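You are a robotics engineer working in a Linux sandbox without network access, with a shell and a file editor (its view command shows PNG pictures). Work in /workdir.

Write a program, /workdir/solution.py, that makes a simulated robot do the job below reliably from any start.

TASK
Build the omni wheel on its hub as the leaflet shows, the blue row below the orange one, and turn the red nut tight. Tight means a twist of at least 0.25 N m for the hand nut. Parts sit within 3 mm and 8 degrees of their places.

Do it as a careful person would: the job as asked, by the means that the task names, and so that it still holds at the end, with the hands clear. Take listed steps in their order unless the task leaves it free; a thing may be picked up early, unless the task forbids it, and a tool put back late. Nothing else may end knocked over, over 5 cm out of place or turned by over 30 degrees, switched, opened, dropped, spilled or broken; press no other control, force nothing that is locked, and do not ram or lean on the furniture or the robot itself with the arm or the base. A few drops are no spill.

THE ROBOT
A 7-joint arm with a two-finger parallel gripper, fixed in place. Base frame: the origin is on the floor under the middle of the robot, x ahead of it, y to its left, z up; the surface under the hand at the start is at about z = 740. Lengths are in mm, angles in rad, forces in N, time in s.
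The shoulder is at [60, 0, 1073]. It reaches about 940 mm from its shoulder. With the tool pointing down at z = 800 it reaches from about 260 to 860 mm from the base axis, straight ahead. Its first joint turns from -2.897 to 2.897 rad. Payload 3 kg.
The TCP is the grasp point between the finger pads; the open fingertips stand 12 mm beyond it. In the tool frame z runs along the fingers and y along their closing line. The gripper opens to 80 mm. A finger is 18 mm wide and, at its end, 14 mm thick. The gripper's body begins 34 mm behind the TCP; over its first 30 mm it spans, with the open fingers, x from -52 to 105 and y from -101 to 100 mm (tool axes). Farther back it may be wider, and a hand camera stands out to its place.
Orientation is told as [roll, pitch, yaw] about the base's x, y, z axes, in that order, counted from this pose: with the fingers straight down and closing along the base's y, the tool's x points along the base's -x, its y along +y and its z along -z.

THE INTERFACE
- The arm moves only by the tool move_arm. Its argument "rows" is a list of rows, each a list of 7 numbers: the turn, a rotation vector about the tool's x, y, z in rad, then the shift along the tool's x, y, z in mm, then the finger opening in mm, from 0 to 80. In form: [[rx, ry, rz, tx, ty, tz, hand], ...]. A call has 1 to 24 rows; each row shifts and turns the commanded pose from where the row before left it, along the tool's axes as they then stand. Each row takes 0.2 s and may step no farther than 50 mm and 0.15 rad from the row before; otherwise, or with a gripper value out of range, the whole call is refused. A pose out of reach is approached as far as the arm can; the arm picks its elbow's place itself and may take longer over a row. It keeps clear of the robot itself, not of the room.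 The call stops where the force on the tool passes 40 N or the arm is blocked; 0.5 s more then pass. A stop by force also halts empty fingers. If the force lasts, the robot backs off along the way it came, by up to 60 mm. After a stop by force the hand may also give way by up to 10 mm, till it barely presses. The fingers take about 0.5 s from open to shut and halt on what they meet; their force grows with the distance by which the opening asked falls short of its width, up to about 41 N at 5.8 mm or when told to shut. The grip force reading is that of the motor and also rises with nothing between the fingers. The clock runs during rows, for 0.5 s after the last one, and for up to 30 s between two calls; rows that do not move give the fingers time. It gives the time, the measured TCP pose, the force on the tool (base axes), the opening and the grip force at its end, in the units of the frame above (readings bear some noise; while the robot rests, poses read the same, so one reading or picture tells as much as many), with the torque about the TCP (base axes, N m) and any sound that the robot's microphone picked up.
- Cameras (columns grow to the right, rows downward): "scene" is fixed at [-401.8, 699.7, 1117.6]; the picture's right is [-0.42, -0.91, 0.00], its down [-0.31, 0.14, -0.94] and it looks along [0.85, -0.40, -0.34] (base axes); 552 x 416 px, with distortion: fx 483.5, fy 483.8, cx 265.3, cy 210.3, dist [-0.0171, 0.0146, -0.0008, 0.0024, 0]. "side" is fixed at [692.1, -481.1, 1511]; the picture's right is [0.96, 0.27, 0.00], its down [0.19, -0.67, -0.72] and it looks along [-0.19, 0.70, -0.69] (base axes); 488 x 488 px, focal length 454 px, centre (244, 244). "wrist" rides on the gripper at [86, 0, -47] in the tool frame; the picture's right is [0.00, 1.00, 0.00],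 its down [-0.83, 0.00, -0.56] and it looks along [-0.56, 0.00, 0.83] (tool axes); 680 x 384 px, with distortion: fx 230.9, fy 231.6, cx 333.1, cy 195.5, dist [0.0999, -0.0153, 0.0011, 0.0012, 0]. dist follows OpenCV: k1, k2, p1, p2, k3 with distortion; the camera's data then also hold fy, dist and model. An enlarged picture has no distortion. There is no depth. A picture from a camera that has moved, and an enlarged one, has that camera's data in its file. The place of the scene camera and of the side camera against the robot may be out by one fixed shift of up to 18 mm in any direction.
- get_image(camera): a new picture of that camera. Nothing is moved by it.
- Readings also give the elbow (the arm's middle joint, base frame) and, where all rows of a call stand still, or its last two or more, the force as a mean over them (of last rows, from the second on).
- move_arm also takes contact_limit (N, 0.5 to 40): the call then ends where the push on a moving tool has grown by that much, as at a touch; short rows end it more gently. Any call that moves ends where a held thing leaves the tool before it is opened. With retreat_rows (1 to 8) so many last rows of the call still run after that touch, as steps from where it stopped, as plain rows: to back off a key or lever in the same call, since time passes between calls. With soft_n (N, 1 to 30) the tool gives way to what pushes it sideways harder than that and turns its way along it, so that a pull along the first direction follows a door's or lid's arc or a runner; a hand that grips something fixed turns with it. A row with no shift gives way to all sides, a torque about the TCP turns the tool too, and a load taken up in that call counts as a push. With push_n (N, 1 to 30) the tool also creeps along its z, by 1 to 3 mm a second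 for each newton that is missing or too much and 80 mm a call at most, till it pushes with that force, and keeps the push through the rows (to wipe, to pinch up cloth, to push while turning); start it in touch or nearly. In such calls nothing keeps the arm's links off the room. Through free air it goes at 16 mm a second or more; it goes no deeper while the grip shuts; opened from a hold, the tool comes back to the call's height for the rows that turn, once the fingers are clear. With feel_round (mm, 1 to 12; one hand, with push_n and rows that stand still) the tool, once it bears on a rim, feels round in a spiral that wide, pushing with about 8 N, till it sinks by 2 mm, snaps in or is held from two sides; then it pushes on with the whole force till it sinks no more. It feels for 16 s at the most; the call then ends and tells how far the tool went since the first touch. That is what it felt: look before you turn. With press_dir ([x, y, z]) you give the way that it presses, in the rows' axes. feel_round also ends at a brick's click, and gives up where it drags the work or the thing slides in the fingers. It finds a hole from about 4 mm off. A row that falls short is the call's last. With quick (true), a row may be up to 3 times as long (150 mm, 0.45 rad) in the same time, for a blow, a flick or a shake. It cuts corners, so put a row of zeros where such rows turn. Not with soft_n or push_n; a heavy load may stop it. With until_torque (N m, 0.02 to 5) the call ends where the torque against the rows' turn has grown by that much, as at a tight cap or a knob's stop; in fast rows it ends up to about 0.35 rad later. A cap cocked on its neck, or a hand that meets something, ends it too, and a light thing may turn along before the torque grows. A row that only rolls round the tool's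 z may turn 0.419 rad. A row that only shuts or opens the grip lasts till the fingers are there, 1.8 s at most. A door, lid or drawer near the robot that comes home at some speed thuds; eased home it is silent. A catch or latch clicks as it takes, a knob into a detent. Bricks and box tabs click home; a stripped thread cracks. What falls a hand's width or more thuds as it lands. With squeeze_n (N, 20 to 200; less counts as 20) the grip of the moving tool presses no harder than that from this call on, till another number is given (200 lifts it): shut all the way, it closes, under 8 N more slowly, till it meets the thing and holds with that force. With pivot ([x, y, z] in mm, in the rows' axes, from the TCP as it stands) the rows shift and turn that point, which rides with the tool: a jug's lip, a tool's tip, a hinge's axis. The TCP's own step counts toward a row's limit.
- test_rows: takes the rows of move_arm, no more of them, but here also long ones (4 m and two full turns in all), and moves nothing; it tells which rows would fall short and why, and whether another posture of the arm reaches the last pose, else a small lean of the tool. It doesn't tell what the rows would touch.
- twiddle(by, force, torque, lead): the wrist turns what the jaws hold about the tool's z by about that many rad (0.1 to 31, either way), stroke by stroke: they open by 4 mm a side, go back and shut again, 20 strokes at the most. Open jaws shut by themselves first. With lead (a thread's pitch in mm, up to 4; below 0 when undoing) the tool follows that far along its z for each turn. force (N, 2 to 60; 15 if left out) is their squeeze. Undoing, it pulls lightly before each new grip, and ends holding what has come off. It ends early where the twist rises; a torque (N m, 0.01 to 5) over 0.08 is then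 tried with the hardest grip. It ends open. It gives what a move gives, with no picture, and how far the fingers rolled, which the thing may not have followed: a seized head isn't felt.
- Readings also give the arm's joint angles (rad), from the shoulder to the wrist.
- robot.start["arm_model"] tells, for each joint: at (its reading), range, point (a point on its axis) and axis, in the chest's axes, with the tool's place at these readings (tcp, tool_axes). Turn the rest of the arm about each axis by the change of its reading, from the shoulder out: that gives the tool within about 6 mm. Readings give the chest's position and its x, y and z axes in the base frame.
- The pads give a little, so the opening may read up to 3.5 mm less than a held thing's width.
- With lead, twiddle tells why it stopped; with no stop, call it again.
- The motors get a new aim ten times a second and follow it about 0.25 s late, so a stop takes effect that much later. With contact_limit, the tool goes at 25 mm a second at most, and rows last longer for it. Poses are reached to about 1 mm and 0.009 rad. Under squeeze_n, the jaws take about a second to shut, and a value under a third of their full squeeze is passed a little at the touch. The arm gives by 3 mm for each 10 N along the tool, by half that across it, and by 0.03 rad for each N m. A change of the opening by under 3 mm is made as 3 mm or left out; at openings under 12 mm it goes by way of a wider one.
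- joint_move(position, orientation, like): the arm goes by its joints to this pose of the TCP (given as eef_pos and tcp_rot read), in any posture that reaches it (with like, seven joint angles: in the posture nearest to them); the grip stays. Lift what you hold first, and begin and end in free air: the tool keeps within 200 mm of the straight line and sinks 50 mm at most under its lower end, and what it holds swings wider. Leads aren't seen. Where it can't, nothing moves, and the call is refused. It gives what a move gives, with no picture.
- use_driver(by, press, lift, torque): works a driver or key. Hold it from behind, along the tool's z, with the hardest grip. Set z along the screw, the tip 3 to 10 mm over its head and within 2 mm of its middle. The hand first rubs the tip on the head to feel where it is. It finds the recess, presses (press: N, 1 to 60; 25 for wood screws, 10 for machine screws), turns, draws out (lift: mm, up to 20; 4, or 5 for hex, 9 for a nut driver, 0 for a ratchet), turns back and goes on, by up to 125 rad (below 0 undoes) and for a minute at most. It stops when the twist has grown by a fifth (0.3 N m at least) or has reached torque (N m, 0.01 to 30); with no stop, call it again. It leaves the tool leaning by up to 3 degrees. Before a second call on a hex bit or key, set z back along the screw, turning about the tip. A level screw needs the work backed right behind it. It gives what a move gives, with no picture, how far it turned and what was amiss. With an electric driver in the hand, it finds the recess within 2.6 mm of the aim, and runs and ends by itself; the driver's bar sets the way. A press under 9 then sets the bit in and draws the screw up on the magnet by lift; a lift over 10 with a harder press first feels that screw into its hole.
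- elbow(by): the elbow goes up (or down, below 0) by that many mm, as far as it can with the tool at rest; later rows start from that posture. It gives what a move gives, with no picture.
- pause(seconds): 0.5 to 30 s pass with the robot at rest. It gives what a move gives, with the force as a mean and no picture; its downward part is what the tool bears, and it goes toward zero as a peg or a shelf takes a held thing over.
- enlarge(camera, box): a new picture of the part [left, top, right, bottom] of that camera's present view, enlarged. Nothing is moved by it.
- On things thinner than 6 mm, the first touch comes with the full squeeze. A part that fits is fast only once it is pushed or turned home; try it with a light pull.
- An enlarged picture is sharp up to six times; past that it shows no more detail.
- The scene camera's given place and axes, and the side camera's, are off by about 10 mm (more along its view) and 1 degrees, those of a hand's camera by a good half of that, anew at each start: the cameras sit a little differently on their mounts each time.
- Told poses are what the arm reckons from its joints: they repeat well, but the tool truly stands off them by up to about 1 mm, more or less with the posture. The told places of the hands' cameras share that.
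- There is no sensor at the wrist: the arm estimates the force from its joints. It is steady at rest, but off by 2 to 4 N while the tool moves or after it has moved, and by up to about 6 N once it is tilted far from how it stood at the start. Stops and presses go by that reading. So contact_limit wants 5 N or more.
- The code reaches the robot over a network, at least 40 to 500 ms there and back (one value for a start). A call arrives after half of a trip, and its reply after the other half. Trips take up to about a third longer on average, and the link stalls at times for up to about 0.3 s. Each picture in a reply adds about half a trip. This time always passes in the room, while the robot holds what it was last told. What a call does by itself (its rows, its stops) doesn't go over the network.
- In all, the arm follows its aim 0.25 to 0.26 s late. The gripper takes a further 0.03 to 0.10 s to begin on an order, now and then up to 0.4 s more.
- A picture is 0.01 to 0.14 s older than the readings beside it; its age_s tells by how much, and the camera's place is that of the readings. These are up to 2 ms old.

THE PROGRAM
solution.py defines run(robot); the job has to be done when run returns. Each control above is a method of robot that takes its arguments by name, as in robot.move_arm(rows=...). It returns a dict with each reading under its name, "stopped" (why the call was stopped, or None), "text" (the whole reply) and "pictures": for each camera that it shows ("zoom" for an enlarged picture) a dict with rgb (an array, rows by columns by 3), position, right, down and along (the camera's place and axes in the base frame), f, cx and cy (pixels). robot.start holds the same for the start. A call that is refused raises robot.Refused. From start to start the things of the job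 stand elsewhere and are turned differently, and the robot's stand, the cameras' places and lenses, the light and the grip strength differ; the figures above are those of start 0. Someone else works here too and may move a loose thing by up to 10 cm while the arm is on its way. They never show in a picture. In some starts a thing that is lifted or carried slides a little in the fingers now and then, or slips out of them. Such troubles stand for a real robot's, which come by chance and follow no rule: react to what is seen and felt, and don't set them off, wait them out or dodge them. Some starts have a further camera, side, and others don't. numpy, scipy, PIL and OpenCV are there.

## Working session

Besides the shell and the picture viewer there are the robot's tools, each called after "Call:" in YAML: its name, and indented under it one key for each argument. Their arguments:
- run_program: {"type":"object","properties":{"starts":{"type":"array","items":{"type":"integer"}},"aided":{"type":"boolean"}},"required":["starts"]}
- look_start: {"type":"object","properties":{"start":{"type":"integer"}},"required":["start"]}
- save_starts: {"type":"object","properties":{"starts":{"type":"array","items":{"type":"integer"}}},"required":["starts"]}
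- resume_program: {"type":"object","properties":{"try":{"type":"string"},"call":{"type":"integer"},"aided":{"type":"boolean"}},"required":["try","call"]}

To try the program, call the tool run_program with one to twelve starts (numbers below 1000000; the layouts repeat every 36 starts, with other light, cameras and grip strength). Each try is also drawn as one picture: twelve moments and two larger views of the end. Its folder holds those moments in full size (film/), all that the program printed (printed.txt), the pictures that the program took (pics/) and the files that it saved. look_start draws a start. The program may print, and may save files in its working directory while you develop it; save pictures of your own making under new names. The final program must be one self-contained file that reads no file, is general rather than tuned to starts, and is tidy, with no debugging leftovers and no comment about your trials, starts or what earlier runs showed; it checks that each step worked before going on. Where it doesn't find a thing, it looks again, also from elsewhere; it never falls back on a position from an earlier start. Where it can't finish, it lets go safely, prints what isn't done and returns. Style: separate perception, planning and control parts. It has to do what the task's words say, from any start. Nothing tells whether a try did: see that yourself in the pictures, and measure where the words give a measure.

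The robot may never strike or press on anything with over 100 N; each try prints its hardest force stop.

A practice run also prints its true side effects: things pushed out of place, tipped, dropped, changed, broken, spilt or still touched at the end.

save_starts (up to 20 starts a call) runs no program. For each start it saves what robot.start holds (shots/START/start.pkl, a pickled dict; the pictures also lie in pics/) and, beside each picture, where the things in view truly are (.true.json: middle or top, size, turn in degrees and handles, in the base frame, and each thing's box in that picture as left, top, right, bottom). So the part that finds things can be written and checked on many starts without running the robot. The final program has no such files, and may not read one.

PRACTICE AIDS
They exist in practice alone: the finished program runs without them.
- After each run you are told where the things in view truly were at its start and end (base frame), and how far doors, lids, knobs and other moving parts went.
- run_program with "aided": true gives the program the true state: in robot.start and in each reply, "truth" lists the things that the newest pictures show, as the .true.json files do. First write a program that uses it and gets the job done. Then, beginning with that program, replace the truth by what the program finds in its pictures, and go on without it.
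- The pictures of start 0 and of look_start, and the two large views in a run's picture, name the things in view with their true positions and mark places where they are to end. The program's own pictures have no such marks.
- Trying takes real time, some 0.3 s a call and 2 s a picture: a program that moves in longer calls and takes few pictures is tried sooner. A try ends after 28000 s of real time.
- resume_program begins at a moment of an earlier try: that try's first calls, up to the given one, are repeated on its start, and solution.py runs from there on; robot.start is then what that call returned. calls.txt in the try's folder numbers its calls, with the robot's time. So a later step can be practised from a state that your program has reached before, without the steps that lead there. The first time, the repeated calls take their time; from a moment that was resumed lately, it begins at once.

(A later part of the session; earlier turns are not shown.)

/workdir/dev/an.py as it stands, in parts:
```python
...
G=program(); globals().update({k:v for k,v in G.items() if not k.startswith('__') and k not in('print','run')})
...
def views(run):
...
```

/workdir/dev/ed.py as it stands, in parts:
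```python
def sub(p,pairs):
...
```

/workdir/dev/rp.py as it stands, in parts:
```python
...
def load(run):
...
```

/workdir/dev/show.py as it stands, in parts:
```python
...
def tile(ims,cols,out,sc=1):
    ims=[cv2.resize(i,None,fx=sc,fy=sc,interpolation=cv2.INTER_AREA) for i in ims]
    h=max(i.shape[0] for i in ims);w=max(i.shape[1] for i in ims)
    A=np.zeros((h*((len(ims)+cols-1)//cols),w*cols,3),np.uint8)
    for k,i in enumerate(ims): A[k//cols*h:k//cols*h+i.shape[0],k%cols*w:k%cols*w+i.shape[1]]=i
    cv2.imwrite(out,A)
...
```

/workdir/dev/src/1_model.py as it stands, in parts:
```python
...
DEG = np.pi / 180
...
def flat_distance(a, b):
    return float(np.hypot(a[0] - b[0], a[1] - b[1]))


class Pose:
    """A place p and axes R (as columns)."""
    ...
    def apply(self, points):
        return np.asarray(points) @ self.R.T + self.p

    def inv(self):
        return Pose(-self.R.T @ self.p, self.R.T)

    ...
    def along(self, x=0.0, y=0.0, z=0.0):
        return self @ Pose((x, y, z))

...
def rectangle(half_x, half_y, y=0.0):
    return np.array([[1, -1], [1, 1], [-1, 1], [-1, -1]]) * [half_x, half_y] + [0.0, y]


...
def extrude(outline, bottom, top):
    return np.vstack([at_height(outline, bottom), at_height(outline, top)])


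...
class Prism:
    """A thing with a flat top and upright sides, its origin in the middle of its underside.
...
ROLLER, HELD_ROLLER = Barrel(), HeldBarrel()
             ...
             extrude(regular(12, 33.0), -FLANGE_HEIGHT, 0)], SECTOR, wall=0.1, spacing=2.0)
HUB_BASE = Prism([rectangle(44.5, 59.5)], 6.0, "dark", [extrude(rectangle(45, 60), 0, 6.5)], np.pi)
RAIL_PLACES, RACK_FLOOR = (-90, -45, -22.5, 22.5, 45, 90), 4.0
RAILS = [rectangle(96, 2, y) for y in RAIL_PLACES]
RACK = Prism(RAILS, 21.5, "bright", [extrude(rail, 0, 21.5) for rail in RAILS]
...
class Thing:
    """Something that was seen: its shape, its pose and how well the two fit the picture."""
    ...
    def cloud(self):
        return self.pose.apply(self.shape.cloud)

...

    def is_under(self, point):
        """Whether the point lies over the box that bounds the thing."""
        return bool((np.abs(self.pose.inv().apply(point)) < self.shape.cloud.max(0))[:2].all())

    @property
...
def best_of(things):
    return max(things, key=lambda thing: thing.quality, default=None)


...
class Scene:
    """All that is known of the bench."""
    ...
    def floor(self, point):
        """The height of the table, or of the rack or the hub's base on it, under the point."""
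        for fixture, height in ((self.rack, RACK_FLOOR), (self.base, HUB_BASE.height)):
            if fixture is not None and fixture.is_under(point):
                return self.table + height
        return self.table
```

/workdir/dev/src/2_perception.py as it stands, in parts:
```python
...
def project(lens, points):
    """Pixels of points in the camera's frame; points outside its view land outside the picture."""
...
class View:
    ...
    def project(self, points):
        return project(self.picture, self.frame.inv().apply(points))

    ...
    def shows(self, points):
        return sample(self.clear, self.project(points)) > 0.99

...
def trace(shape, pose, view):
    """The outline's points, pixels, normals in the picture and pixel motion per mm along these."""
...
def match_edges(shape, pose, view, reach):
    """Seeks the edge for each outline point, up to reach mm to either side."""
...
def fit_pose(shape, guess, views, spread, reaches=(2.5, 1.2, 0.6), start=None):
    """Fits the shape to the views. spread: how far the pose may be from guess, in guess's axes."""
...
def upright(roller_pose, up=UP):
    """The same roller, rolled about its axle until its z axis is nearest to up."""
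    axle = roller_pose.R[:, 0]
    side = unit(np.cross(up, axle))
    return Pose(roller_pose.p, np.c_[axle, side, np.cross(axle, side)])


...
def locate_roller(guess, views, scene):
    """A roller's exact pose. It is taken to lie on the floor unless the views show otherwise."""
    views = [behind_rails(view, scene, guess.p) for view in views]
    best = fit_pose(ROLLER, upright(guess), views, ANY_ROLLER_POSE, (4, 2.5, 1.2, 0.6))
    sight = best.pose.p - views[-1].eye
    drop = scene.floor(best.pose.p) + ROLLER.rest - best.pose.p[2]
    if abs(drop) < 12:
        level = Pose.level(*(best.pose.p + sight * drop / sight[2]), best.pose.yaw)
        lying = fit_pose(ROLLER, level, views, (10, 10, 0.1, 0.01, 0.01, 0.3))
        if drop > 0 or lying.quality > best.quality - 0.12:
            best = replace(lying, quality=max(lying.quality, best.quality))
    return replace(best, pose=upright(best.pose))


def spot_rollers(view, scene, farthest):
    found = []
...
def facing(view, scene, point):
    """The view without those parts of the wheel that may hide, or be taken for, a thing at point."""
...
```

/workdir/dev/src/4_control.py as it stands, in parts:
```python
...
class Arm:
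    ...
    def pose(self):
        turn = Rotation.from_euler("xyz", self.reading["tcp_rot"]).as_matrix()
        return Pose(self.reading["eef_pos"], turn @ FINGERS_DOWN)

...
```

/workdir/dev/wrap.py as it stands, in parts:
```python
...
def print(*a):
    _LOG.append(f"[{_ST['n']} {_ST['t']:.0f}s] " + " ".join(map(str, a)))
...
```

```bash
cd /workdir && sed -n '381,$p' dev/src/5_job.py; cat dev/wrap.py; cat dev/t23.py dev/t21.py; cat dev/an.py dev/rp.py
```

```text
                return
            if self.bench.pick(covered):
                self.bench.set_down()

    # ---- Plates ----

    def stack_top(self):
        """The pose of the hub at the height where the next part lies."""
        heights = [plate.shape.height for plate in self.plates]
        return self.scene.hub.pose.raised(sum(heights) + ROW_GAP * (len(heights) > 1))

    def place_for(self, shape):
        """A plate's pose on the hub. A cover must lie as its carrier does, to pass the rollers."""
        top = self.stack_top()
        yaw = top.yaw - shape.hole_phase
        if shape in COVER.values():
            yaw += wrap(self.plates[-1].pose.yaw - yaw, SECTOR)
        return Pose.level(*top.p, yaw)

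    def hover(self, place):
        """Brings the held part just over the hub's top. Gives its pose on the hub and that height."""
        bench = self.bench
        bench.look_at_held()
        rise = self.scene.hub.pose.p[2] + SHAFT_LENGTH + 6 - place.p[2]
        place = bench.go_to_first(plan_threadings(self.scene, place, bench.held, self.arm.aim),
                                  lambda pose: (pose @ bench.held.pose.inv()).raised(rise + 14))
        bench.look_at_held()
        self.arm.settle((place @ bench.held.pose.inv()).raised(rise))
        return place

    def thread(self, shape, rim, depth=None):
        """Lets a plate or the nut down the hub, past the rim at this height over the flange.

        It goes down to depth below the rim, or as far as the hand can follow. Gives its place.
        """
        bench, arm, flange = self.bench, self.arm, self.scene.hub.pose.p[2]
        bench.fetch(shape)
        place = self.hover(self.place_for(shape))
        for _ in range(2):
            over = standing(place, flange + rim + 5) @ bench.held.pose.inv()
            goal = place if depth is None else standing(place, flange + rim - depth)
            tool = lowest_over_hub(self.scene, goal @ bench.held.pose.inv())
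            if arm.feel(over, 12.0) < 3:
                arm.settle(over, leeway=0.25)
                arm.feel(tool, 12.0)
            bench.check_grip()
            if arm.pose.p[2] > tool.p[2] + 3:
                arm.feel_round(2.5, 10.0)
                bench.check_grip()
            if arm.pose.p[2] < tool.p[2] + 3:
                bench.release(9.0)
                return place
            arm.move(standing(arm.aim, flange + SHAFT_LENGTH + 35), step=10.0)
            place = self.hover(place)
        raise Mishap("the part doesn't go down the hub")

    def sight_on_hub(self, shape, place):
        """The part as it sits on the hub, or None; and its views, from aslant and from above."""
        scene, top, views = self.scene, self.stack_top().p, []
        room = Thing(shape, place)
        frame = np.vstack([surround(room, 20), room.cloud() + 25 * UP])
        scene.mounted.append(room)
        try:
            for turn, pitch in ((1.2, 0.0), (0.3, 0.42)):
                self.bench.go_and_face(top, 200.0, leaning(top, bearing(top) + turn, pitch))
                views.append(self.arm.zoom(frame))
        finally:
            scene.mounted.remove(room)
        rollers = solids_of(self.row.values()) if shape in CARRIER.values() else []
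        found = locate_on_hub(shape, place, [view.without(rollers) for view in views], scene)
        return found if found.quality > 0.4 and found.pose.p[2] > place.p[2] - 4 else None, views

    def see_home(self, shape, place):
        """Like sight_on_hub, but presses a plate down that has stuck on the hexagon."""
        for force in (10.0, 25.0, None):
            plate, views = self.sight_on_hub(shape, place)
            if (plate is None or is_home(plate, place) or not force
                    or plate.pose.p[2] > self.scene.hub.pose.p[2] + HEX_LENGTH - 3):
                return plate, views
            self.press_home(Thing(shape, place), force)

    def mount_plate(self, shape):
        """Puts the plate on the hub, unless it has fallen onto it, and sees it home."""
        place = self.place_for(shape)
        plate = None if self.bench.lying(shape) else self.see_home(shape, place)[0]
        if plate is None:
            place = self.thread(shape, HEX_LENGTH)
            plate = self.see_home(shape, place)[0]
        if plate is None:
            raise Mishap("the plate isn't on the hub")
        if not is_home(plate, place):
            self.scene.loose.append(plate)
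            raise Mishap("the plate is caught on the hub")
        plate.pose = Pose.level(*plate.pose.p, plate.pose.yaw)
        self.scene.mounted.append(plate)
        self.plates.append(plate)
        self.row = {}

    def press_home(self, plate, force):
        """Pushes on the plate's core with the fingertips, one on each side of the hub."""
        arm, top = self.arm, plate.pose.p + plate.shape.height * UP
        tool = lowest_over_hub(self.scene, leaning(top + 11 * UP, bearing(top) + np.pi / 4))
        self.bench.go_to_first([standing(tool, self.scene.hub.pose.p[2] + SHAFT_LENGTH + 25)],
                               opening_of=lambda _: 35.0)
        arm.feel(tool, force)
        arm.move(tool.raised(APPROACH))

    # ---- Rollers ----

    def bare_carrier(self, view, roller=None):
        """The view without what stands on the top carrier."""
        return view.without(self.scene.hub.solids()[:2] + solids_of([*self.row.values(), roller]))

    def remeasure(self, view):
        """Follows the top carrier, which has some play on the hub."""
        carrier = self.plates[-1]
        found = fit_pose(carrier.shape, carrier.pose, [view], (1, 1, 0.5, 0.002, 0.002, 0.04))
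        if found.quality < 0.55:
            raise Mishap("the carrier has moved")
        carrier.pose = found.pose

    def lower_roller(self, slot, shift):
        """Lowers the held roller, shifted along its axle, into its slots. Gives whether it is in."""
        bench, arm, carrier = self.bench, self.arm, self.plates[-1]
        seat = roller_seat(carrier, slot)
        turn = bench.go_to_first(plan_seatings(self.scene, seat, bench.held, arm.aim),
                                 lambda turn: (seat @ turn @ bench.held.pose.inv()).raised(25))
        frame = surround(Thing(ROLLER, seat), 22)
        view = bench.look_at_held([frame])
        self.remeasure(self.bare_carrier(view, bench.carried()))
        seat = roller_seat(carrier, slot)
        tool = seat.along(x=shift) @ turn @ bench.held.pose.inv()
        arm.settle(tool.raised(14))
        arm.settle(tool.raised(6.5), leeway=0.3)
        arm.feel(tool.raised(1.5), 15.0)
        bench.check_grip()
        if not is_pushed_down(carrier, seat.p, self.bare_carrier(arm.zoom(frame), bench.carried())):
            return True
        arm.move(arm.aim.raised(25), step=10.0)
        return False

    def mount_roller(self, slot):
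        bench, scene = self.bench, self.scene
        bench.fetch(ROLLER)
        bench.look_at_held()
        if not any(self.lower_roller(slot, shift) for shift in (0.0, 1.0, -1.0, 0.0)):
            raise Mishap("the roller doesn't go into its slots")
        roller = bench.release(8.0)
        view = self.arm.zoom(surround(roller, 22))
        self.remeasure(self.bare_carrier(view, roller))
        roller.pose = roller_seat(self.plates[-1], slot)
        if not is_seated(roller.pose, view.without(scene.hub.solids()[:2])):
            raise Mishap("the roller isn't in its slots")
        self.row[slot] = roller
        scene.mounted.append(roller)

    def check_row(self):
        """Sees the carrier home and strikes out rollers that have left their slots. Gives the views."""
        scene, carrier = self.scene, self.plates[-1]
        place = standing(carrier.pose, self.stack_top().p[2] - carrier.shape.height)
        found, views = self.see_home(carrier.shape, place)
        if found is None or not is_home(found, place):
            raise Mishap("the carrier doesn't lie in its place")
        carrier.pose = Pose.level(*found.pose.p, found.pose.yaw)
        for slot, roller in list(self.row.items()):
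            roller.pose = roller_seat(carrier, slot)
            if not is_seated(roller.pose, views[-1], from_above=True):
                scene.mounted.remove(self.row.pop(slot))
        return views

    def inspect_row(self):
        """Takes off the wheel any roller that isn't known to be seated."""
        for _ in range(4):
            strays = spot_strays(self.check_row()[::-1], self.scene, self.stack_top().p[2])
            known = [thing for thing in self.scene.loose if thing.shape is ROLLER and any(
                np.linalg.norm(thing.pose.p - stray.pose.p) < 20 for stray in strays)]
            self.scene.loose[:] = [thing for thing in self.scene.loose if thing not in known] + strays
            on_top = [thing for thing in strays if thing.pose.p[2] > self.scene.hub.pose.p[2] - 8]
            if not on_top:
                return
            if self.bench.pick(max(on_top, key=lambda thing: thing.pose.p[2])):
                self.bench.set_down()
        raise Mishap("a roller lies amiss on the wheel")

    def fill_row(self):
        if self.unsure:
            self.inspect_row()
        self.unsure = True
        for slot in range(6):
            if slot not in self.row:
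                self.mount_roller(slot)
        self.inspect_row()
        if len(self.row) < 6:
            raise Mishap("a roller has left its slots")

    def mount_row(self):
        self.unsure = False
        self.retry(self.fill_row, tries=12)

    # ---- The nut ----

    def straddle_nut(self, nut):
        """Puts the open fingers round the nut, each between two of its lobes. Gives that pose."""
        top = self.stack_top().p + (NUT.height + 0.5) * UP
        yaw = bearing(top) + np.pi / 4
        tool = leaning(top, yaw + wrap(nut.pose.yaw + NUT.period / 2 - yaw, NUT.period))
        self.bench.go_to_first([tool.raised(APPROACH)], opening_of=lambda _: 62.0)
        if self.arm.feel(tool) > 2.5:
            raise Mishap("the fingers met something")
        self.arm.settle(tool, leeway=0.4)
        return tool

    def run_down(self, nut):
        """Spins the nut till it bears on the wheel."""
        arm, tool = self.arm, self.straddle_nut(nut)
        for _ in range(3):
            if arm.spin(4.2 * np.pi, 0.3):
                break
            arm.settle(leaning(tool.p, arm.aim.yaw + np.pi), leeway=0.5)
        arm.move(arm.aim.raised(APPROACH), step=15.0)

    def tighten(self, nut):
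        """Turns the nut with the full grip to twice the twist asked for. Gives whether it got there."""
        arm = self.arm
        self.straddle_nut(nut)
        arm.fingers(0)
        tight = any(arm.twist(0.23, 2 * TIGHT) for _ in range(4))
        arm.fingers(62.0)
        arm.move(arm.aim.raised(APPROACH), step=15.0)
        return tight

    def see_nut(self):
        nut = self.sight_on_hub(NUT, self.stack_top())[0]
        if nut is None:
            raise Mishap("the nut isn't on the hub")
        return nut

    def mount_nut(self):
        if self.bench.lying(NUT) or self.sight_on_hub(NUT, self.stack_top())[0] is None:
            self.thread(NUT, SHAFT_LENGTH, depth=12.5)
        self.run_down(self.see_nut())
        nut = self.see_nut()
        if nut.pose.p[2] > self.stack_top().p[2] + 2.0:
            raise Mishap("the nut isn't down on the wheel")
        if not self.tighten(nut):
            raise Mishap("the nut doesn't get tight")

    def steps(self):
        def plate(shape):
            return lambda: self.retry(self.mount_plate, shape)

        return [("finding the parts", self.take_stock),
                ("making room round the hub", lambda: self.retry(self.clear_hub)),
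                ("the blue carrier", plate(CARRIER["blue"])),
                ("the blue row's rollers", self.mount_row),
                ("the blue cover", plate(COVER["blue"])),
                ("the orange carrier", plate(CARRIER["orange"])),
                ("the orange row's rollers", self.mount_row),
                ("the orange cover", plate(COVER["orange"])),
                ("the red nut", lambda: self.retry(self.mount_nut))]


def run(robot):
    bench = Bench(Arm(robot))
    steps = Assembly(bench).steps()
    for done, (name, step) in enumerate(steps):
        try:
            step()
        except (GiveUp, Mishap, robot.Refused) as reason:
            print(f"Stopped at {name}: {reason}.")
            print("Not done: " + ", ".join(name for name, _ in steps[done:]) + ".")
            break
    else:
        print("The wheel is built and its nut is tight.")
    bench.let_go()


# ---- development wrapper ----
import pickle as _pk, traceback as _tb, time as _tm
np.set_printoptions(linewidth=200, suppress=True, precision=1)
_LOG, _REC, _ST = [], [], dict(n=0, t=0.0)
_print = print
def print(*a):
    _LOG.append(f"[{_ST['n']} {_ST['t']:.0f}s] " + " ".join(map(str, a)))
def _f(t):
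    if t is None: return "None"
    return f"{_name(t.shape)} {t.pose.p} yaw {t.pose.yaw/DEG:.1f} tilt {t.pose.tilt/DEG:.1f} q {t.quality:.2f}"
def _name(s):
    for n, x in (("roller", ROLLER), ("heldroller", HELD_ROLLER), ("nut", NUT), ("hub", HUB), ("base", HUB_BASE), ("rack", RACK)):
        if s is x: return n
    return s.shade + ("Carrier" if s.height > 10 else "Cover")
class _Spy:
    def __init__(s, robot):
        s._r, s.start, s.Refused = robot, robot.start, robot.Refused
        for p in s.start["pictures"].values(): p["n"] = 0
    def __getattr__(s, name):
        def call(**k):
            try: r = getattr(s._r, name)(**k)
            except s.Refused as e:
                _REC.append((name, k, str(e))); print("REFUSED", name, e); raise
            _ST["n"] += 1; _ST["t"] = r.get("t", _ST["t"])
            for p in r.get("pictures", {}).values(): p["n"] = _ST["n"]
            _REC.append((name, k, {a: ({c: {x: y for x, y in p.items() if x != "rgb"} for c, p in b.items()} if a == "pictures" else b) for a, b in r.items()}))
            if r.get("stopped"): print("  stop:", r["stopped"][:90], r["eef_pos"], r["ft_force"], r["finger_gap"])
            if name == "test_rows" and "short" in r["text"]: print("  test:", r["text"][:130])
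            if "sound" in r: print("  sound:", r["sound"])
            return r
        return call
def _spy(owner, name, fmt):
    old = owner[name] if isinstance(owner, dict) else getattr(owner, name)
    def new(*a, **k):
        r = old(*a, **k)
        m = fmt(r, *a, **k)
        if m: print(m)
        return r
    if isinstance(owner, dict): owner[name] = new
    else: setattr(owner, name, new)
_G = globals()
_spy(_G, "calibrate", lambda r, c, u, t=None: f"calib {len(u)} {_f(r)} err {c.error.p} {1000*to_rotvec(c.error.R)} res {max(np.abs(x.pose.p-r.pose.p).max() for x in u):.1f} colour {c.table_colour}")
_spy(_G, "find_leaflet", lambda r, *a: f"leaflet {r and r.corners[:3].ravel()}")
_spy(_G, "locate_hub", lambda r, b, v: f"{_f(r)} | {_f(b)}")
_spy(_G, "spot_rack", lambda r, *a: _f(r))
_spy(_G, "locate_held", lambda r, h, v: f"  held {r.pose.p} moved {r.pose.p-h.pose.p} turn {to_rotvec(r.pose.R@h.pose.R.T)/DEG} q {r.quality:.2f}")
_spy(Bench, "measure", lambda r, s, t, v: f" measured {r} {_f(t)} fit {_ST['fit'].quality:.2f}" if not r else f" measured {_f(t)}")
_spy(Bench, "pick", lambda r, s, t: " gone" if not r else f" picked final={s.grasp.final} gap {s.arm.gap} open {s.grasp.opening:.0f} tilt {s.arm.pose.tilt/DEG:.0f} hand {s.grasp.hand.p} yaw {s.grasp.hand.yaw/DEG:.0f}")
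_spy(Bench, "release", lambda r, s, sp: f" released {_f(r)}")
_spy(Assembly, "take_stock", lambda r, s: "stock " + "; ".join(f"{_name(t.shape)} {t.pose.p.round()} {t.quality:.2f}" for t in s.scene.loose))
_spy(_G, "locate_on_hub", lambda r, sh, pl, v, sc: f"ONHUB {_f(r)} dz {r.pose.p[2]-pl.p[2]:.1f} dyaw {wrap(r.pose.yaw-pl.yaw,SECTOR)/DEG:.1f}")
_spy(_G, "spot_strays", lambda r, *a: "strays " + "; ".join(map(_f, r)))
_spy(_G, "is_pushed_down", lambda r, c, p, v: f"  {'MISS' if r else 'in'} dz {((_ST['fit'].pose@c.pose.inv()).apply(p)-p)[2]:.1f} q {_ST['fit'].quality:.2f} kin {(Pose(p, min((roller_seat(c,k) for k in range(6)), key=lambda s: np.linalg.norm(s.p-p)).R).inv()@_ST['b'].carried().pose).p}")
_spy(Bench, "__init__", lambda r, s, a: _ST.update(b=s))
_spy(Bench, "unwind", lambda r, s: f"UNWIND {s.arm.reading['joint angles']}")
_spy(Arm, "twist", lambda r, s, *k: f"TWIST {r} {s.reading['moment']} {s.reading['tcp_rot']} {s.gap} {s.reading['grip_force']}")
_spy(Arm, "spin", lambda r, s, *k: f"TWIDDLE {s.reading['fingers rolled']} {r} {s.pose.p} {s.reading['moment']} {s.reading['joint angles']}")
_spy(Arm, "feel_round", lambda r, s, *k: f"FEELROUND {s.pose.p} {s.reading['text'].split('chest axes')[1][60:]!r}")
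_spy(Arm, "feel", lambda r, s, *k: f"  feel short {r:.1f} {s.pose.p} {s.reading['ft_force']}")
_spy(_G, "fit_pose", lambda r, *a, **k: _ST.update(fit=r))
_spy(Assembly, "remeasure", lambda r, s, *a: f"  carrier {s.plates[-1].pose.p} {s.plates[-1].pose.yaw/DEG:.2f} q {_ST['fit'].quality:.2f}")
_spy(_G, "is_seated", lambda r, seat, v, **k: f"SEAT {r} off {(seat.inv()@_ST['fit'].pose).p} axle {(seat.inv()@_ST['fit'].pose).R[1:,0]/DEG} q {_ST['fit'].quality:.2f}")
_spy(Arm, "press", lambda r, s, f: f"press {r} {s.pose.p} {s.reading['ft_force']}")
_SHAPES = {_name(s): s for s in (ROLLER, NUT, HUB, HUB_BASE, RACK, *CARRIER.values(), *COVER.values())}
_CHECK = {}
def _pack(t): return t and (_name(t.shape), t.pose.p, t.pose.R, t.quality)
def _unpack(t): return t and Thing(_SHAPES[t[0]], Pose(t[1], t[2]), t[3])
def _snap(a, step):
    s, c = a.scene, a.arm.camera
    _CHECK[_ST["n"]] = dict(step=step, error=(c.error.p, c.error.R), colour=c.table_colour, table=s.table, leaflet=s.leaflet and s.leaflet.corners,
        fix=[_pack(t) for t in (s.rack, s.base, s.hub)], loose=[_pack(t) for t in s.loose], mounted=[_pack(t) for t in s.mounted], landmarks=list(s.landmarks),
        plates=[s.mounted.index(t) for t in a.plates], row={k: s.mounted.index(t) for k, t in a.row.items()})
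_steps = Assembly.steps
def _wrapped_steps(a):
    steps, first = _steps(a), 0
    if "RESUME" in _G:
        d, s, c = RESUME, a.scene, a.arm.camera
        c.error, c.table_colour, s.table, s.leaflet = Pose(*d["error"]), d["colour"], d["table"], d["leaflet"] is not None and Solid(d["leaflet"]) or None
        s.rack, s.base, s.hub = map(_unpack, d["fix"]); s.loose, s.mounted, s.landmarks = list(map(_unpack, d["loose"])), list(map(_unpack, d["mounted"])), d["landmarks"]
        a.plates, a.row, first = [s.mounted[i] for i in d["plates"]], {k: s.mounted[i] for k, i in d["row"].items()}, d["step"]
        a.arm.opening = a.arm.gap
        print(f"calib 0 resumed [0 0 {s.table}] err {c.error.p} {1000*to_rotvec(c.error.R)} colour {c.table_colour}")
    def wrapped(i, name, step):
        def go():
            if i: _snap(a, i)
            print("STEP", i, name, f"cpu {_tm.process_time():.0f}"); step()
        return name, go
    return [wrapped(i, *s) for i, s in enumerate(steps)][first:]
Assembly.steps = _wrapped_steps
_run = run
def run(robot):
    t0 = _tm.process_time()
    if "RESUME" in _G and "REPLAY" not in _G: robot.start["pictures"] = robot.get_image(camera="wrist")["pictures"]
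    try: _run(_Spy(robot))
    except Exception: print(_tb.format_exc())
    print(f"cpu {_tm.process_time()-t0:.0f}")
    if "REPLAY" not in _G:
        open("log.txt", "w").write("\n".join(_LOG) + "\n")
        _pk.dump(({a: b for a, b in robot.start.items()}, _REC), open("rec.pkl", "wb"))
        _pk.dump(_CHECK, open("check.pkl", "wb"))
        _print("\n".join(l[-300:] for l in _LOG if "Trying" in l or "Stopped" in l or "Trace" in l or "built" in l)[-500:])
from an import *
def chroma(view,carrier,slot):
    seat=roller_seat(carrier,slot);out=[]
    for end in (1,-1):
        def col(x,ys,z):
            pts=seat.apply([[end*xx,y,z] for xx in x for y in ys]);c=sample(view.colour,view.project(pts))+.02
            return np.log(c[:,0]/c[:,2]).mean()
        out.append(col((21,21.7,22.4),(-.8,0,.8),1.8)/col((21,22,23),(4.3,5.,5.7),2.7))
    return out
if __name__=='__main__':
  for s in (5,11,0,27,25,6):
    V,log,pics,tb=views(f'runs/019_start{s}')
    for m in re.finditer(r'\[(\d+) \d+s\] ONHUB (\w+Carrier) \[([-\d. ]+)\] yaw ([-\d.]+)',log):
        n=int(m[1]);
        if s==25 and n>700: break
        c=Thing(G['_SHAPES'][m[2]],Pose.level(*np.array(m[3].split(),float),float(m[4])*DEG));v=V(n)
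        o=[]
        for k in range(6):
            f=fit_pose(ROLLER,roller_seat(c,k),[v],(10,10,.02,.01,.001,.3))
            o.append('%5.2f %5.2f q%.2f'%(*chroma(v,c,k),f.quality))
        print(s,n,m[2][:4],' | '.join(o))
from an import *
V,log,pics,tb=views('runs/019_start25')
c=pickle.load(open('runs/019_start25/check.pkl','rb'));d=list(c.values())[0]
sc=Scene(table=tb); sc.rack,sc.base,sc.hub=map(G['_unpack'],d['fix'])
print(sc.base.pose.p,sc.base.pose.yaw,sc.hub.pose.p)
true=Pose.level(681,-97,tb+18.9,-4*DEG)
ims=[]
for n in (8,33,48,51,54,72,75,78,81):
    if n not in pics: continue
    v=facing(V(n),sc,true.p)
    t=fit_pose(ROLLER,true,[v],(10,10,.1,.01,.01,.3)); m=match_edges(ROLLER,t.pose,v,.6)
    print(n,t.pose.p,f'{t.pose.yaw/DEG:.1f} q {t.quality:.2f} sought {m.sought} found {len(m.points)} pixel {m.pixel:.2f}')
    if n in (33,75,78):
        im=draw(G,v,[t,sc.base]); im[v.clear<1]//=2; ims.append(cv2.convertScaleAbs(im,alpha=2))
    if n in (48,72,81):
        im=draw(G,v,[]);im[v.clear<1]//=2;u=v.project(true.p).astype(int); ims.append(cv2.resize(cv2.convertScaleAbs(im[max(0,u[1]-45):u[1]+45,u[0]-80:u[0]+80],alpha=2),(680,384),interpolation=cv2.INTER_NEAREST))
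tile(ims,3,'dev/m.png',.9)
for h in (6,8):
  for n in (33,36,72,81):
    B=Prism([rectangle(45,60)],h,'dark',[extrude(rectangle(45,60),0,h)],np.pi)
    t=fit_pose(B,sc.base.pose,[V(n).without(sc.hub.solids())],on_table(4,.01,.1));m=match_edges(B,t.pose,V(n),2.5);print(h,n,t.pose.p,t.pose.yaw/DEG,t.quality,np.median(m.misses(t.pose)))
"""analysis helper: from an import *; V,log,pics,tb=views(run)"""
import sys,re; sys.path.insert(0,'/workdir/dev')
from rp import *; from show import tile
G=program(); globals().update({k:v for k,v in G.items() if not k.startswith('__') and k not in('print','run')})
np.set_printoptions(precision=2,suppress=True,linewidth=200)
def toolof(r): return Pose(r['eef_pos'],Rotation.from_euler('xyz',r['tcp_rot']).as_matrix()@FINGERS_DOWN)
def views(run):
    start,rec,pics=load(run);log=open(run+'/log.txt').read()
    cam=Camera(start['pictures']['wrist'],toolof(start))
    c=pickle.load(open(run+'/check.pkl','rb'));d=list(c.values())[-1]
    cam.error=Pose(*d['error']);cam.table_colour=d['colour']
    gaps={};n=0;g=80
    for name,k,r in rec:
        if isinstance(r,dict): n+=1;g=r.get('finger_gap',g);gaps[n]=g
    return (lambda n:View(cam,rgb(pics[n]),gaps[n])),log,pics,d['table']
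"""helpers: load a run's record, replay it offline"""
import pickle,glob,cv2,numpy as np,sys,os
def load(run):
    start,rec=pickle.load(open(run+'/rec.pkl','rb'))
    files=[f for f in sorted(glob.glob(run+'/pics/*.png'),key=lambda f:int(os.path.basename(f).split('_')[0])) if not os.path.basename(f).startswith('000_')]
    count=sum(len(r.get('pictures',{})) for _,_,r in rec if isinstance(r,dict))
    it=iter(files[len(files)-count:]);pics={}
    for name,k,r in rec:
        if isinstance(r,dict):
            for c,p in r.get('pictures',{}).items():
                p['file']=next(it);pics[p['n']]=p
    return start,rec,pics
def rgb(p):
    if 'rgb' not in p: p['rgb']=cv2.imread(p['file'])[...,::-1].copy()
    return p
class Stop(BaseException): pass
class Fake:
    class Refused(Exception): pass
    def __init__(s,run,until=1e9,loose=False):
        s.start,s.rec,s.pics=load(run);s.i=0;s.until=until;s.loose=loose
    def __getattr__(s,name):
        def call(**k):
            if s.i>=min(len(s.rec),s.until): raise Stop()
            n,kk,r=s.rec[s.i];s.i+=1
            if n!=name: print('DIVERGED at',s.i,n,name);raise Stop()
            if isinstance(r,str): raise s.Refused(r)
            for p in r.get('pictures',{}).values(): rgb(p)
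            return r
        return call
def program(run=None):
    G={'REPLAY':1,'__name__':'__main__'}
    src=open(run+'/solution.py').read() if run else ''.join(open(f).read() for f in sorted(glob.glob('/workdir/dev/src/*.py')))+open('/workdir/dev/wrap.py').read()
    exec(compile(src,'sol','exec'),G);return G
def replay(run,until=1e9,G=None):
    """returns (G, bench, assembly) as they stand after call number until"""
    G=G or program(run);keep={}
    old=G['Assembly'].__init__
    def init(s,b): old(s,b);keep['a']=s
    G['Assembly'].__init__=init
    f=Fake(run,until)
    try: G['run'](f)
    except Stop: pass
    G['FAKE']=f
    return G,keep['a'].bench,keep['a']
def draw(G,view,things,im=None,col=(0,255,0)):
    im=view.picture['rgb'][...,::-1].copy() if im is None else im
    for t in things:
        _,px,*_=G['trace'](t.shape,t.pose,view)
        for u in px: cv2.circle(im,tuple(int(v) for v in (u*16).round()),14,col,-1,cv2.LINE_AA,4)
    return im
if __name__=='__main__':
    # rp.py run cols scale n1 n2 ... | a-b : montage of the pictures by call number
    sys.path.insert(0,'/workdir/dev');from show import tile
    _,_,pics=load(sys.argv[1]);ims=[]
    for a in sys.argv[4:]:
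        lo,hi=(map(int,a.split('-')) if '-' in a else (int(a),)*2)
        for n in sorted(pics):
            if lo<=n<=hi:
                im=cv2.imread(pics[n]['file']);cv2.putText(im,str(n),(5,24),0,.9,(0,255,0),2);ims.append(im)
    tile(ims,int(sys.argv[2]),'/workdir/dev/m.png',float(sys.argv[3]))
```

```bash
cd /workdir && cat dev/ed.py && cat > dev/e30.py <<'EOF'
from ed import *
sub(M,[('''HUB_BASE = Prism([rectangle(44.5, 59.5)], 6.0, "dark", [extrude(rectangle(45, 60), 0, 6.5)], np.pi)
RAIL_PLACES, RACK_FLOOR = (-90, -45, -22.5, 22.5, 45, 90), 4.0
''','''BASE_FLOOR, RACK_FLOOR = 8.0, 4.0
HUB_BASE = Prism([rectangle(44.5, 59.5)], 6.0, "dark", [extrude(rectangle(45, 60), 0, BASE_FLOOR)],
                 np.pi)
RAIL_PLACES = -90, -45, -22.5, 22.5, 45, 90
'''),
('''    def is_under(self, point):
        """Whether the point lies over the box that bounds the thing."""
        return bool((np.abs(self.pose.inv().apply(point)) < self.shape.cloud.max(0))[:2].all())
''','''    def is_under(self, point, margin=0.0):
        """Whether the point lies over the box that bounds the thing."""
        outside = np.abs(self.pose.inv().apply(point)) - self.shape.cloud.max(0)
        return bool(outside[:2].max() < margin)
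'''),
('''        for fixture, height in ((self.rack, RACK_FLOOR), (self.base, HUB_BASE.height)):
            if fixture is not None and fixture.is_under(point):
''','''        for fixture, height, margin in ((self.rack, RACK_FLOOR, 0.0), (self.base, BASE_FLOOR, 4.0)):
            if fixture is not None and fixture.is_under(point, margin):
''')])
sub(P,[(('''    sight = best.pose.p - views[-1].eye
    drop = scene.floor''','''    return replace(best, pose=upright(best.pose))


def spot_rollers'''),'''    sight, fits = best.pose.p - views[-1].eye, []
    for floor in scene.table + np.array([0.0, RACK_FLOOR, BASE_FLOOR]):
        drop = floor + ROLLER.rest - best.pose.p[2]
        level = Pose.level(*(best.pose.p + sight * drop / sight[2]), best.pose.yaw)
        if abs(drop) < 16 and np.isclose(scene.floor(level.p), floor):
            fits.append(fit_pose(ROLLER, level, views, (10, 10, 0.1, 0.01, 0.01, 0.3)))
    lying = best_of(fits)
    if lying and (lying.pose.p[2] > best.pose.p[2] or lying.quality > best.quality - 0.12):
        best = replace(lying, quality=max(lying.quality, best.quality))
''')])
EOF
python dev/e30.py && sed -n '/^def locate_roller/,/^def spot_strays/p' dev/src/2_perception.py
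cat > dev/t24.py <<'EOF'
from an import *
V,log,pics,tb=views('runs/019_start25')
c=pickle.load(open('runs/019_start25/check.pkl','rb'));d=list(c.values())[0]
sc=Scene(table=tb); sc.rack,sc.base,sc.hub=map(G['_unpack'],d['fix'])
print(sc.base.pose.p,sc.base.pose.yaw/DEG,sc.hub.pose.p,tb)
true=Pose.level(681,-97,tb+18.9,-4*DEG)
print(sc.base.pose.inv().apply(true.p))
for n in sorted(pics):
    if n>90: break
    v=facing(V(n),sc,true.p)
    if not v.shows(true.p[None])[0]: continue
    r=[t for t in spot_rollers(v,sc,750) if flat_distance(t.pose.p,true.p)<30]
    print(n,f'range {np.linalg.norm(v.eye-true.p):.0f}',[(t.pose.p,round(t.pose.yaw/DEG,1),round(t.quality,2)) for t in r])
for ns in ((48,),(72,),(72,75),(72,78),(81,)):
    t=locate_roller(true.along(x=1,y=2,z=-4),[facing(V(n),sc,true.p) for n in ns],sc);print(ns,t.pose.p,t.pose.yaw/DEG,t.pose.tilt/DEG,t.quality)
EOF
python dev/t24.py
```

```text
def sub(p,pairs):
    p='/workdir/dev/'+p
    s=open(p).read()
    for a,b in pairs:
        if isinstance(a,tuple):
            i=s.index(a[0]);j=s.index(a[1],i) if a[1] else len(s);s=s[:i]+b+s[j:]
        else:
            assert a in s,a
            s=s.replace(a,b)
    open(p,'w').write(s)
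M,P,L,C,J='src/1_model.py','src/2_perception.py','src/3_planning.py','src/4_control.py','src/5_job.py'
def locate_roller(guess, views, scene):
    """A roller's exact pose. It is taken to lie on the floor unless the views show otherwise."""
    views = [behind_rails(view, scene, guess.p) for view in views]
    best = fit_pose(ROLLER, upright(guess), views, ANY_ROLLER_POSE, (4, 2.5, 1.2, 0.6))
    sight, fits = best.pose.p - views[-1].eye, []
    for floor in scene.table + np.array([0.0, RACK_FLOOR, BASE_FLOOR]):
        drop = floor + ROLLER.rest - best.pose.p[2]
        level = Pose.level(*(best.pose.p + sight * drop / sight[2]), best.pose.yaw)
        if abs(drop) < 16 and np.isclose(scene.floor(level.p), floor):
            fits.append(fit_pose(ROLLER, level, views, (10, 10, 0.1, 0.01, 0.01, 0.3)))
    lying = best_of(fits)
    if lying and (lying.pose.p[2] > best.pose.p[2] or lying.quality > best.quality - 0.12):
        best = replace(lying, quality=max(lying.quality, best.quality))
    return replace(best, pose=upright(best.pose))


def spot_rollers(view, scene, farthest):
    found = []
    for _, pose in match_outline(view, scene, "black", ROLLER.rings, scene.table + 12, np.pi, 0.3,
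                                 cell=3.0, band=6.0):
        rough = Thing(ROLLER, standing(pose, scene.floor(pose.p) + ROLLER.rest), view=view)
        if rough.range < farthest + 20 and is_on_bench(rough, scene):
            guesses = seek_roller(behind_rails(view, scene, pose.p), [rough.pose.p], 14.0)
            best = first_good(locate_roller(guess, [view], scene) for guess in guesses)
            in_rack = scene.rack and scene.rack.is_under(pose.p)
            if best and best.quality > (0.6 if in_rack else 0.74):
                found.append(best)
    return distinct(found, 15)


def spot_strays(views, scene, level):
[675.07 -40.12 740.4 ] 0.0 [675.07 -40.12 774.3 ] 740.4
[  5.93 -56.88  18.9 ]
2 range 589 [(array([680.82, -96.87, 759.3 ]), -3.1, 0.89)]
4 range 533 [(array([680.54, -96.81, 759.3 ]), -4.0, 0.93)]
6 range 659 [(array([681.53, -95.83, 759.29]), -5.0, 0.94)]
32 range 250 [(array([680.96, -96.96, 759.3 ]), -3.7, 0.94)]
33 range 250 []
48 range 228 []
54 range 291 [(array([680.57, -96.61, 759.28]), -4.4, 0.93)]
72 range 229 [(array([681.27, -99.08, 759.32]), 1.0, 0.75)]
75 range 133 []
78 range 134 []
81 range 274 []
84 range 225 []
(48,) [ 681.19 -101.97  759.3 ] -5.463579190259695 0.0217457230885142 0.6774193548387096
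(72,) [681.29 -99.09 759.32] 0.8483918636602841 0.02766532542244741 0.7083333333333334
(72, 75) [681.32 -97.97 759.62] -6.450457411813746 3.741465220271292 0.7058823529411765
(72, 78) [680.45 -97.75 759.28] -2.0022426084033826 1.2509639071633825 0.4057971014492754
(81,) [680.84 -99.19 759.31] 3.577798903134864 0.44157876748433733 0.7297297297297297
```

```bash
cd /workdir && cat > dev/t25.py <<'EOF'
from an import *
V,log,pics,tb=views('runs/019_start25')
c=pickle.load(open('runs/019_start25/check.pkl','rb'));d=list(c.values())[0]
sc=Scene(table=tb); sc.rack,sc.base,sc.hub=map(G['_unpack'],d['fix'])
true=Pose.level(680.9,-96.9,tb+18.9,-4*DEG)
ims=[]
for n in (32,33,48,54,72,75,78,81,84):
    v=facing(V(n),sc,true.p)
    t=fit_pose(ROLLER,true,[v],(10,10,.1,.01,.01,.3)); m=match_edges(ROLLER,t.pose,v,.6)
    print(n,t.pose.p,f'{t.pose.yaw/DEG:.1f} q {t.quality:.2f} sought {m.sought} found {len(m.points)} pixel {m.pixel:.2f}')
    im=v.picture['rgb'][...,::-1].copy();im[v.clear<1]=im[v.clear<1]//2+np.uint8([0,0,40])
    px=v.project(Thing(ROLLER,true).cloud());u=px.mean(0);h=np.ptp(px,axis=0).max()*.9
    s=400/(2*h);A=np.array([[s,0,200-s*u[0]],[0,s,200-s*u[1]]])
    im=cv2.warpAffine(cv2.convertScaleAbs(im,alpha=2),A,(400,400))
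    _,p,*_=trace(ROLLER,true,v)
    for q in p: cv2.circle(im,tuple(int(x) for x in (A@[*q,1])),1,(0,255,0),-1)
    cv2.putText(im,str(n),(5,24),0,.9,(0,255,0),2);ims.append(im)
tile(ims,3,'dev/m.png',1)
EOF
python dev/t25.py
```

```text
32 [680.99 -96.97 759.3 ] -3.8 q 0.93 sought 90 found 87 pixel 1.01
33 [680.66 -96.92 759.3 ] -3.5 q 0.67 sought 66 found 46 pixel 0.18
48 [681.11 -99.46 759.3 ] -10.6 q 0.48 sought 60 found 48 pixel 0.93
54 [680.57 -96.62 759.28] -4.4 q 0.92 sought 90 found 86 pixel 1.14
72 [681.66 -98.12 759.32] -7.3 q 0.71 sought 68 found 55 pixel 0.94
75 [681.31 -97.91 759.57] -6.4 q 0.88 sought 58 found 55 pixel 0.11
78 [680.41 -97.71 759.25] -2.7 q 0.72 sought 57 found 44 pixel 0.11
81 [680.93 -99.24 759.31] 1.6 q 0.63 sought 75 found 59 pixel 1.13
84 [681.4  -97.73 759.29] -3.4 q 0.63 sought 47 found 42 pixel 0.60
```

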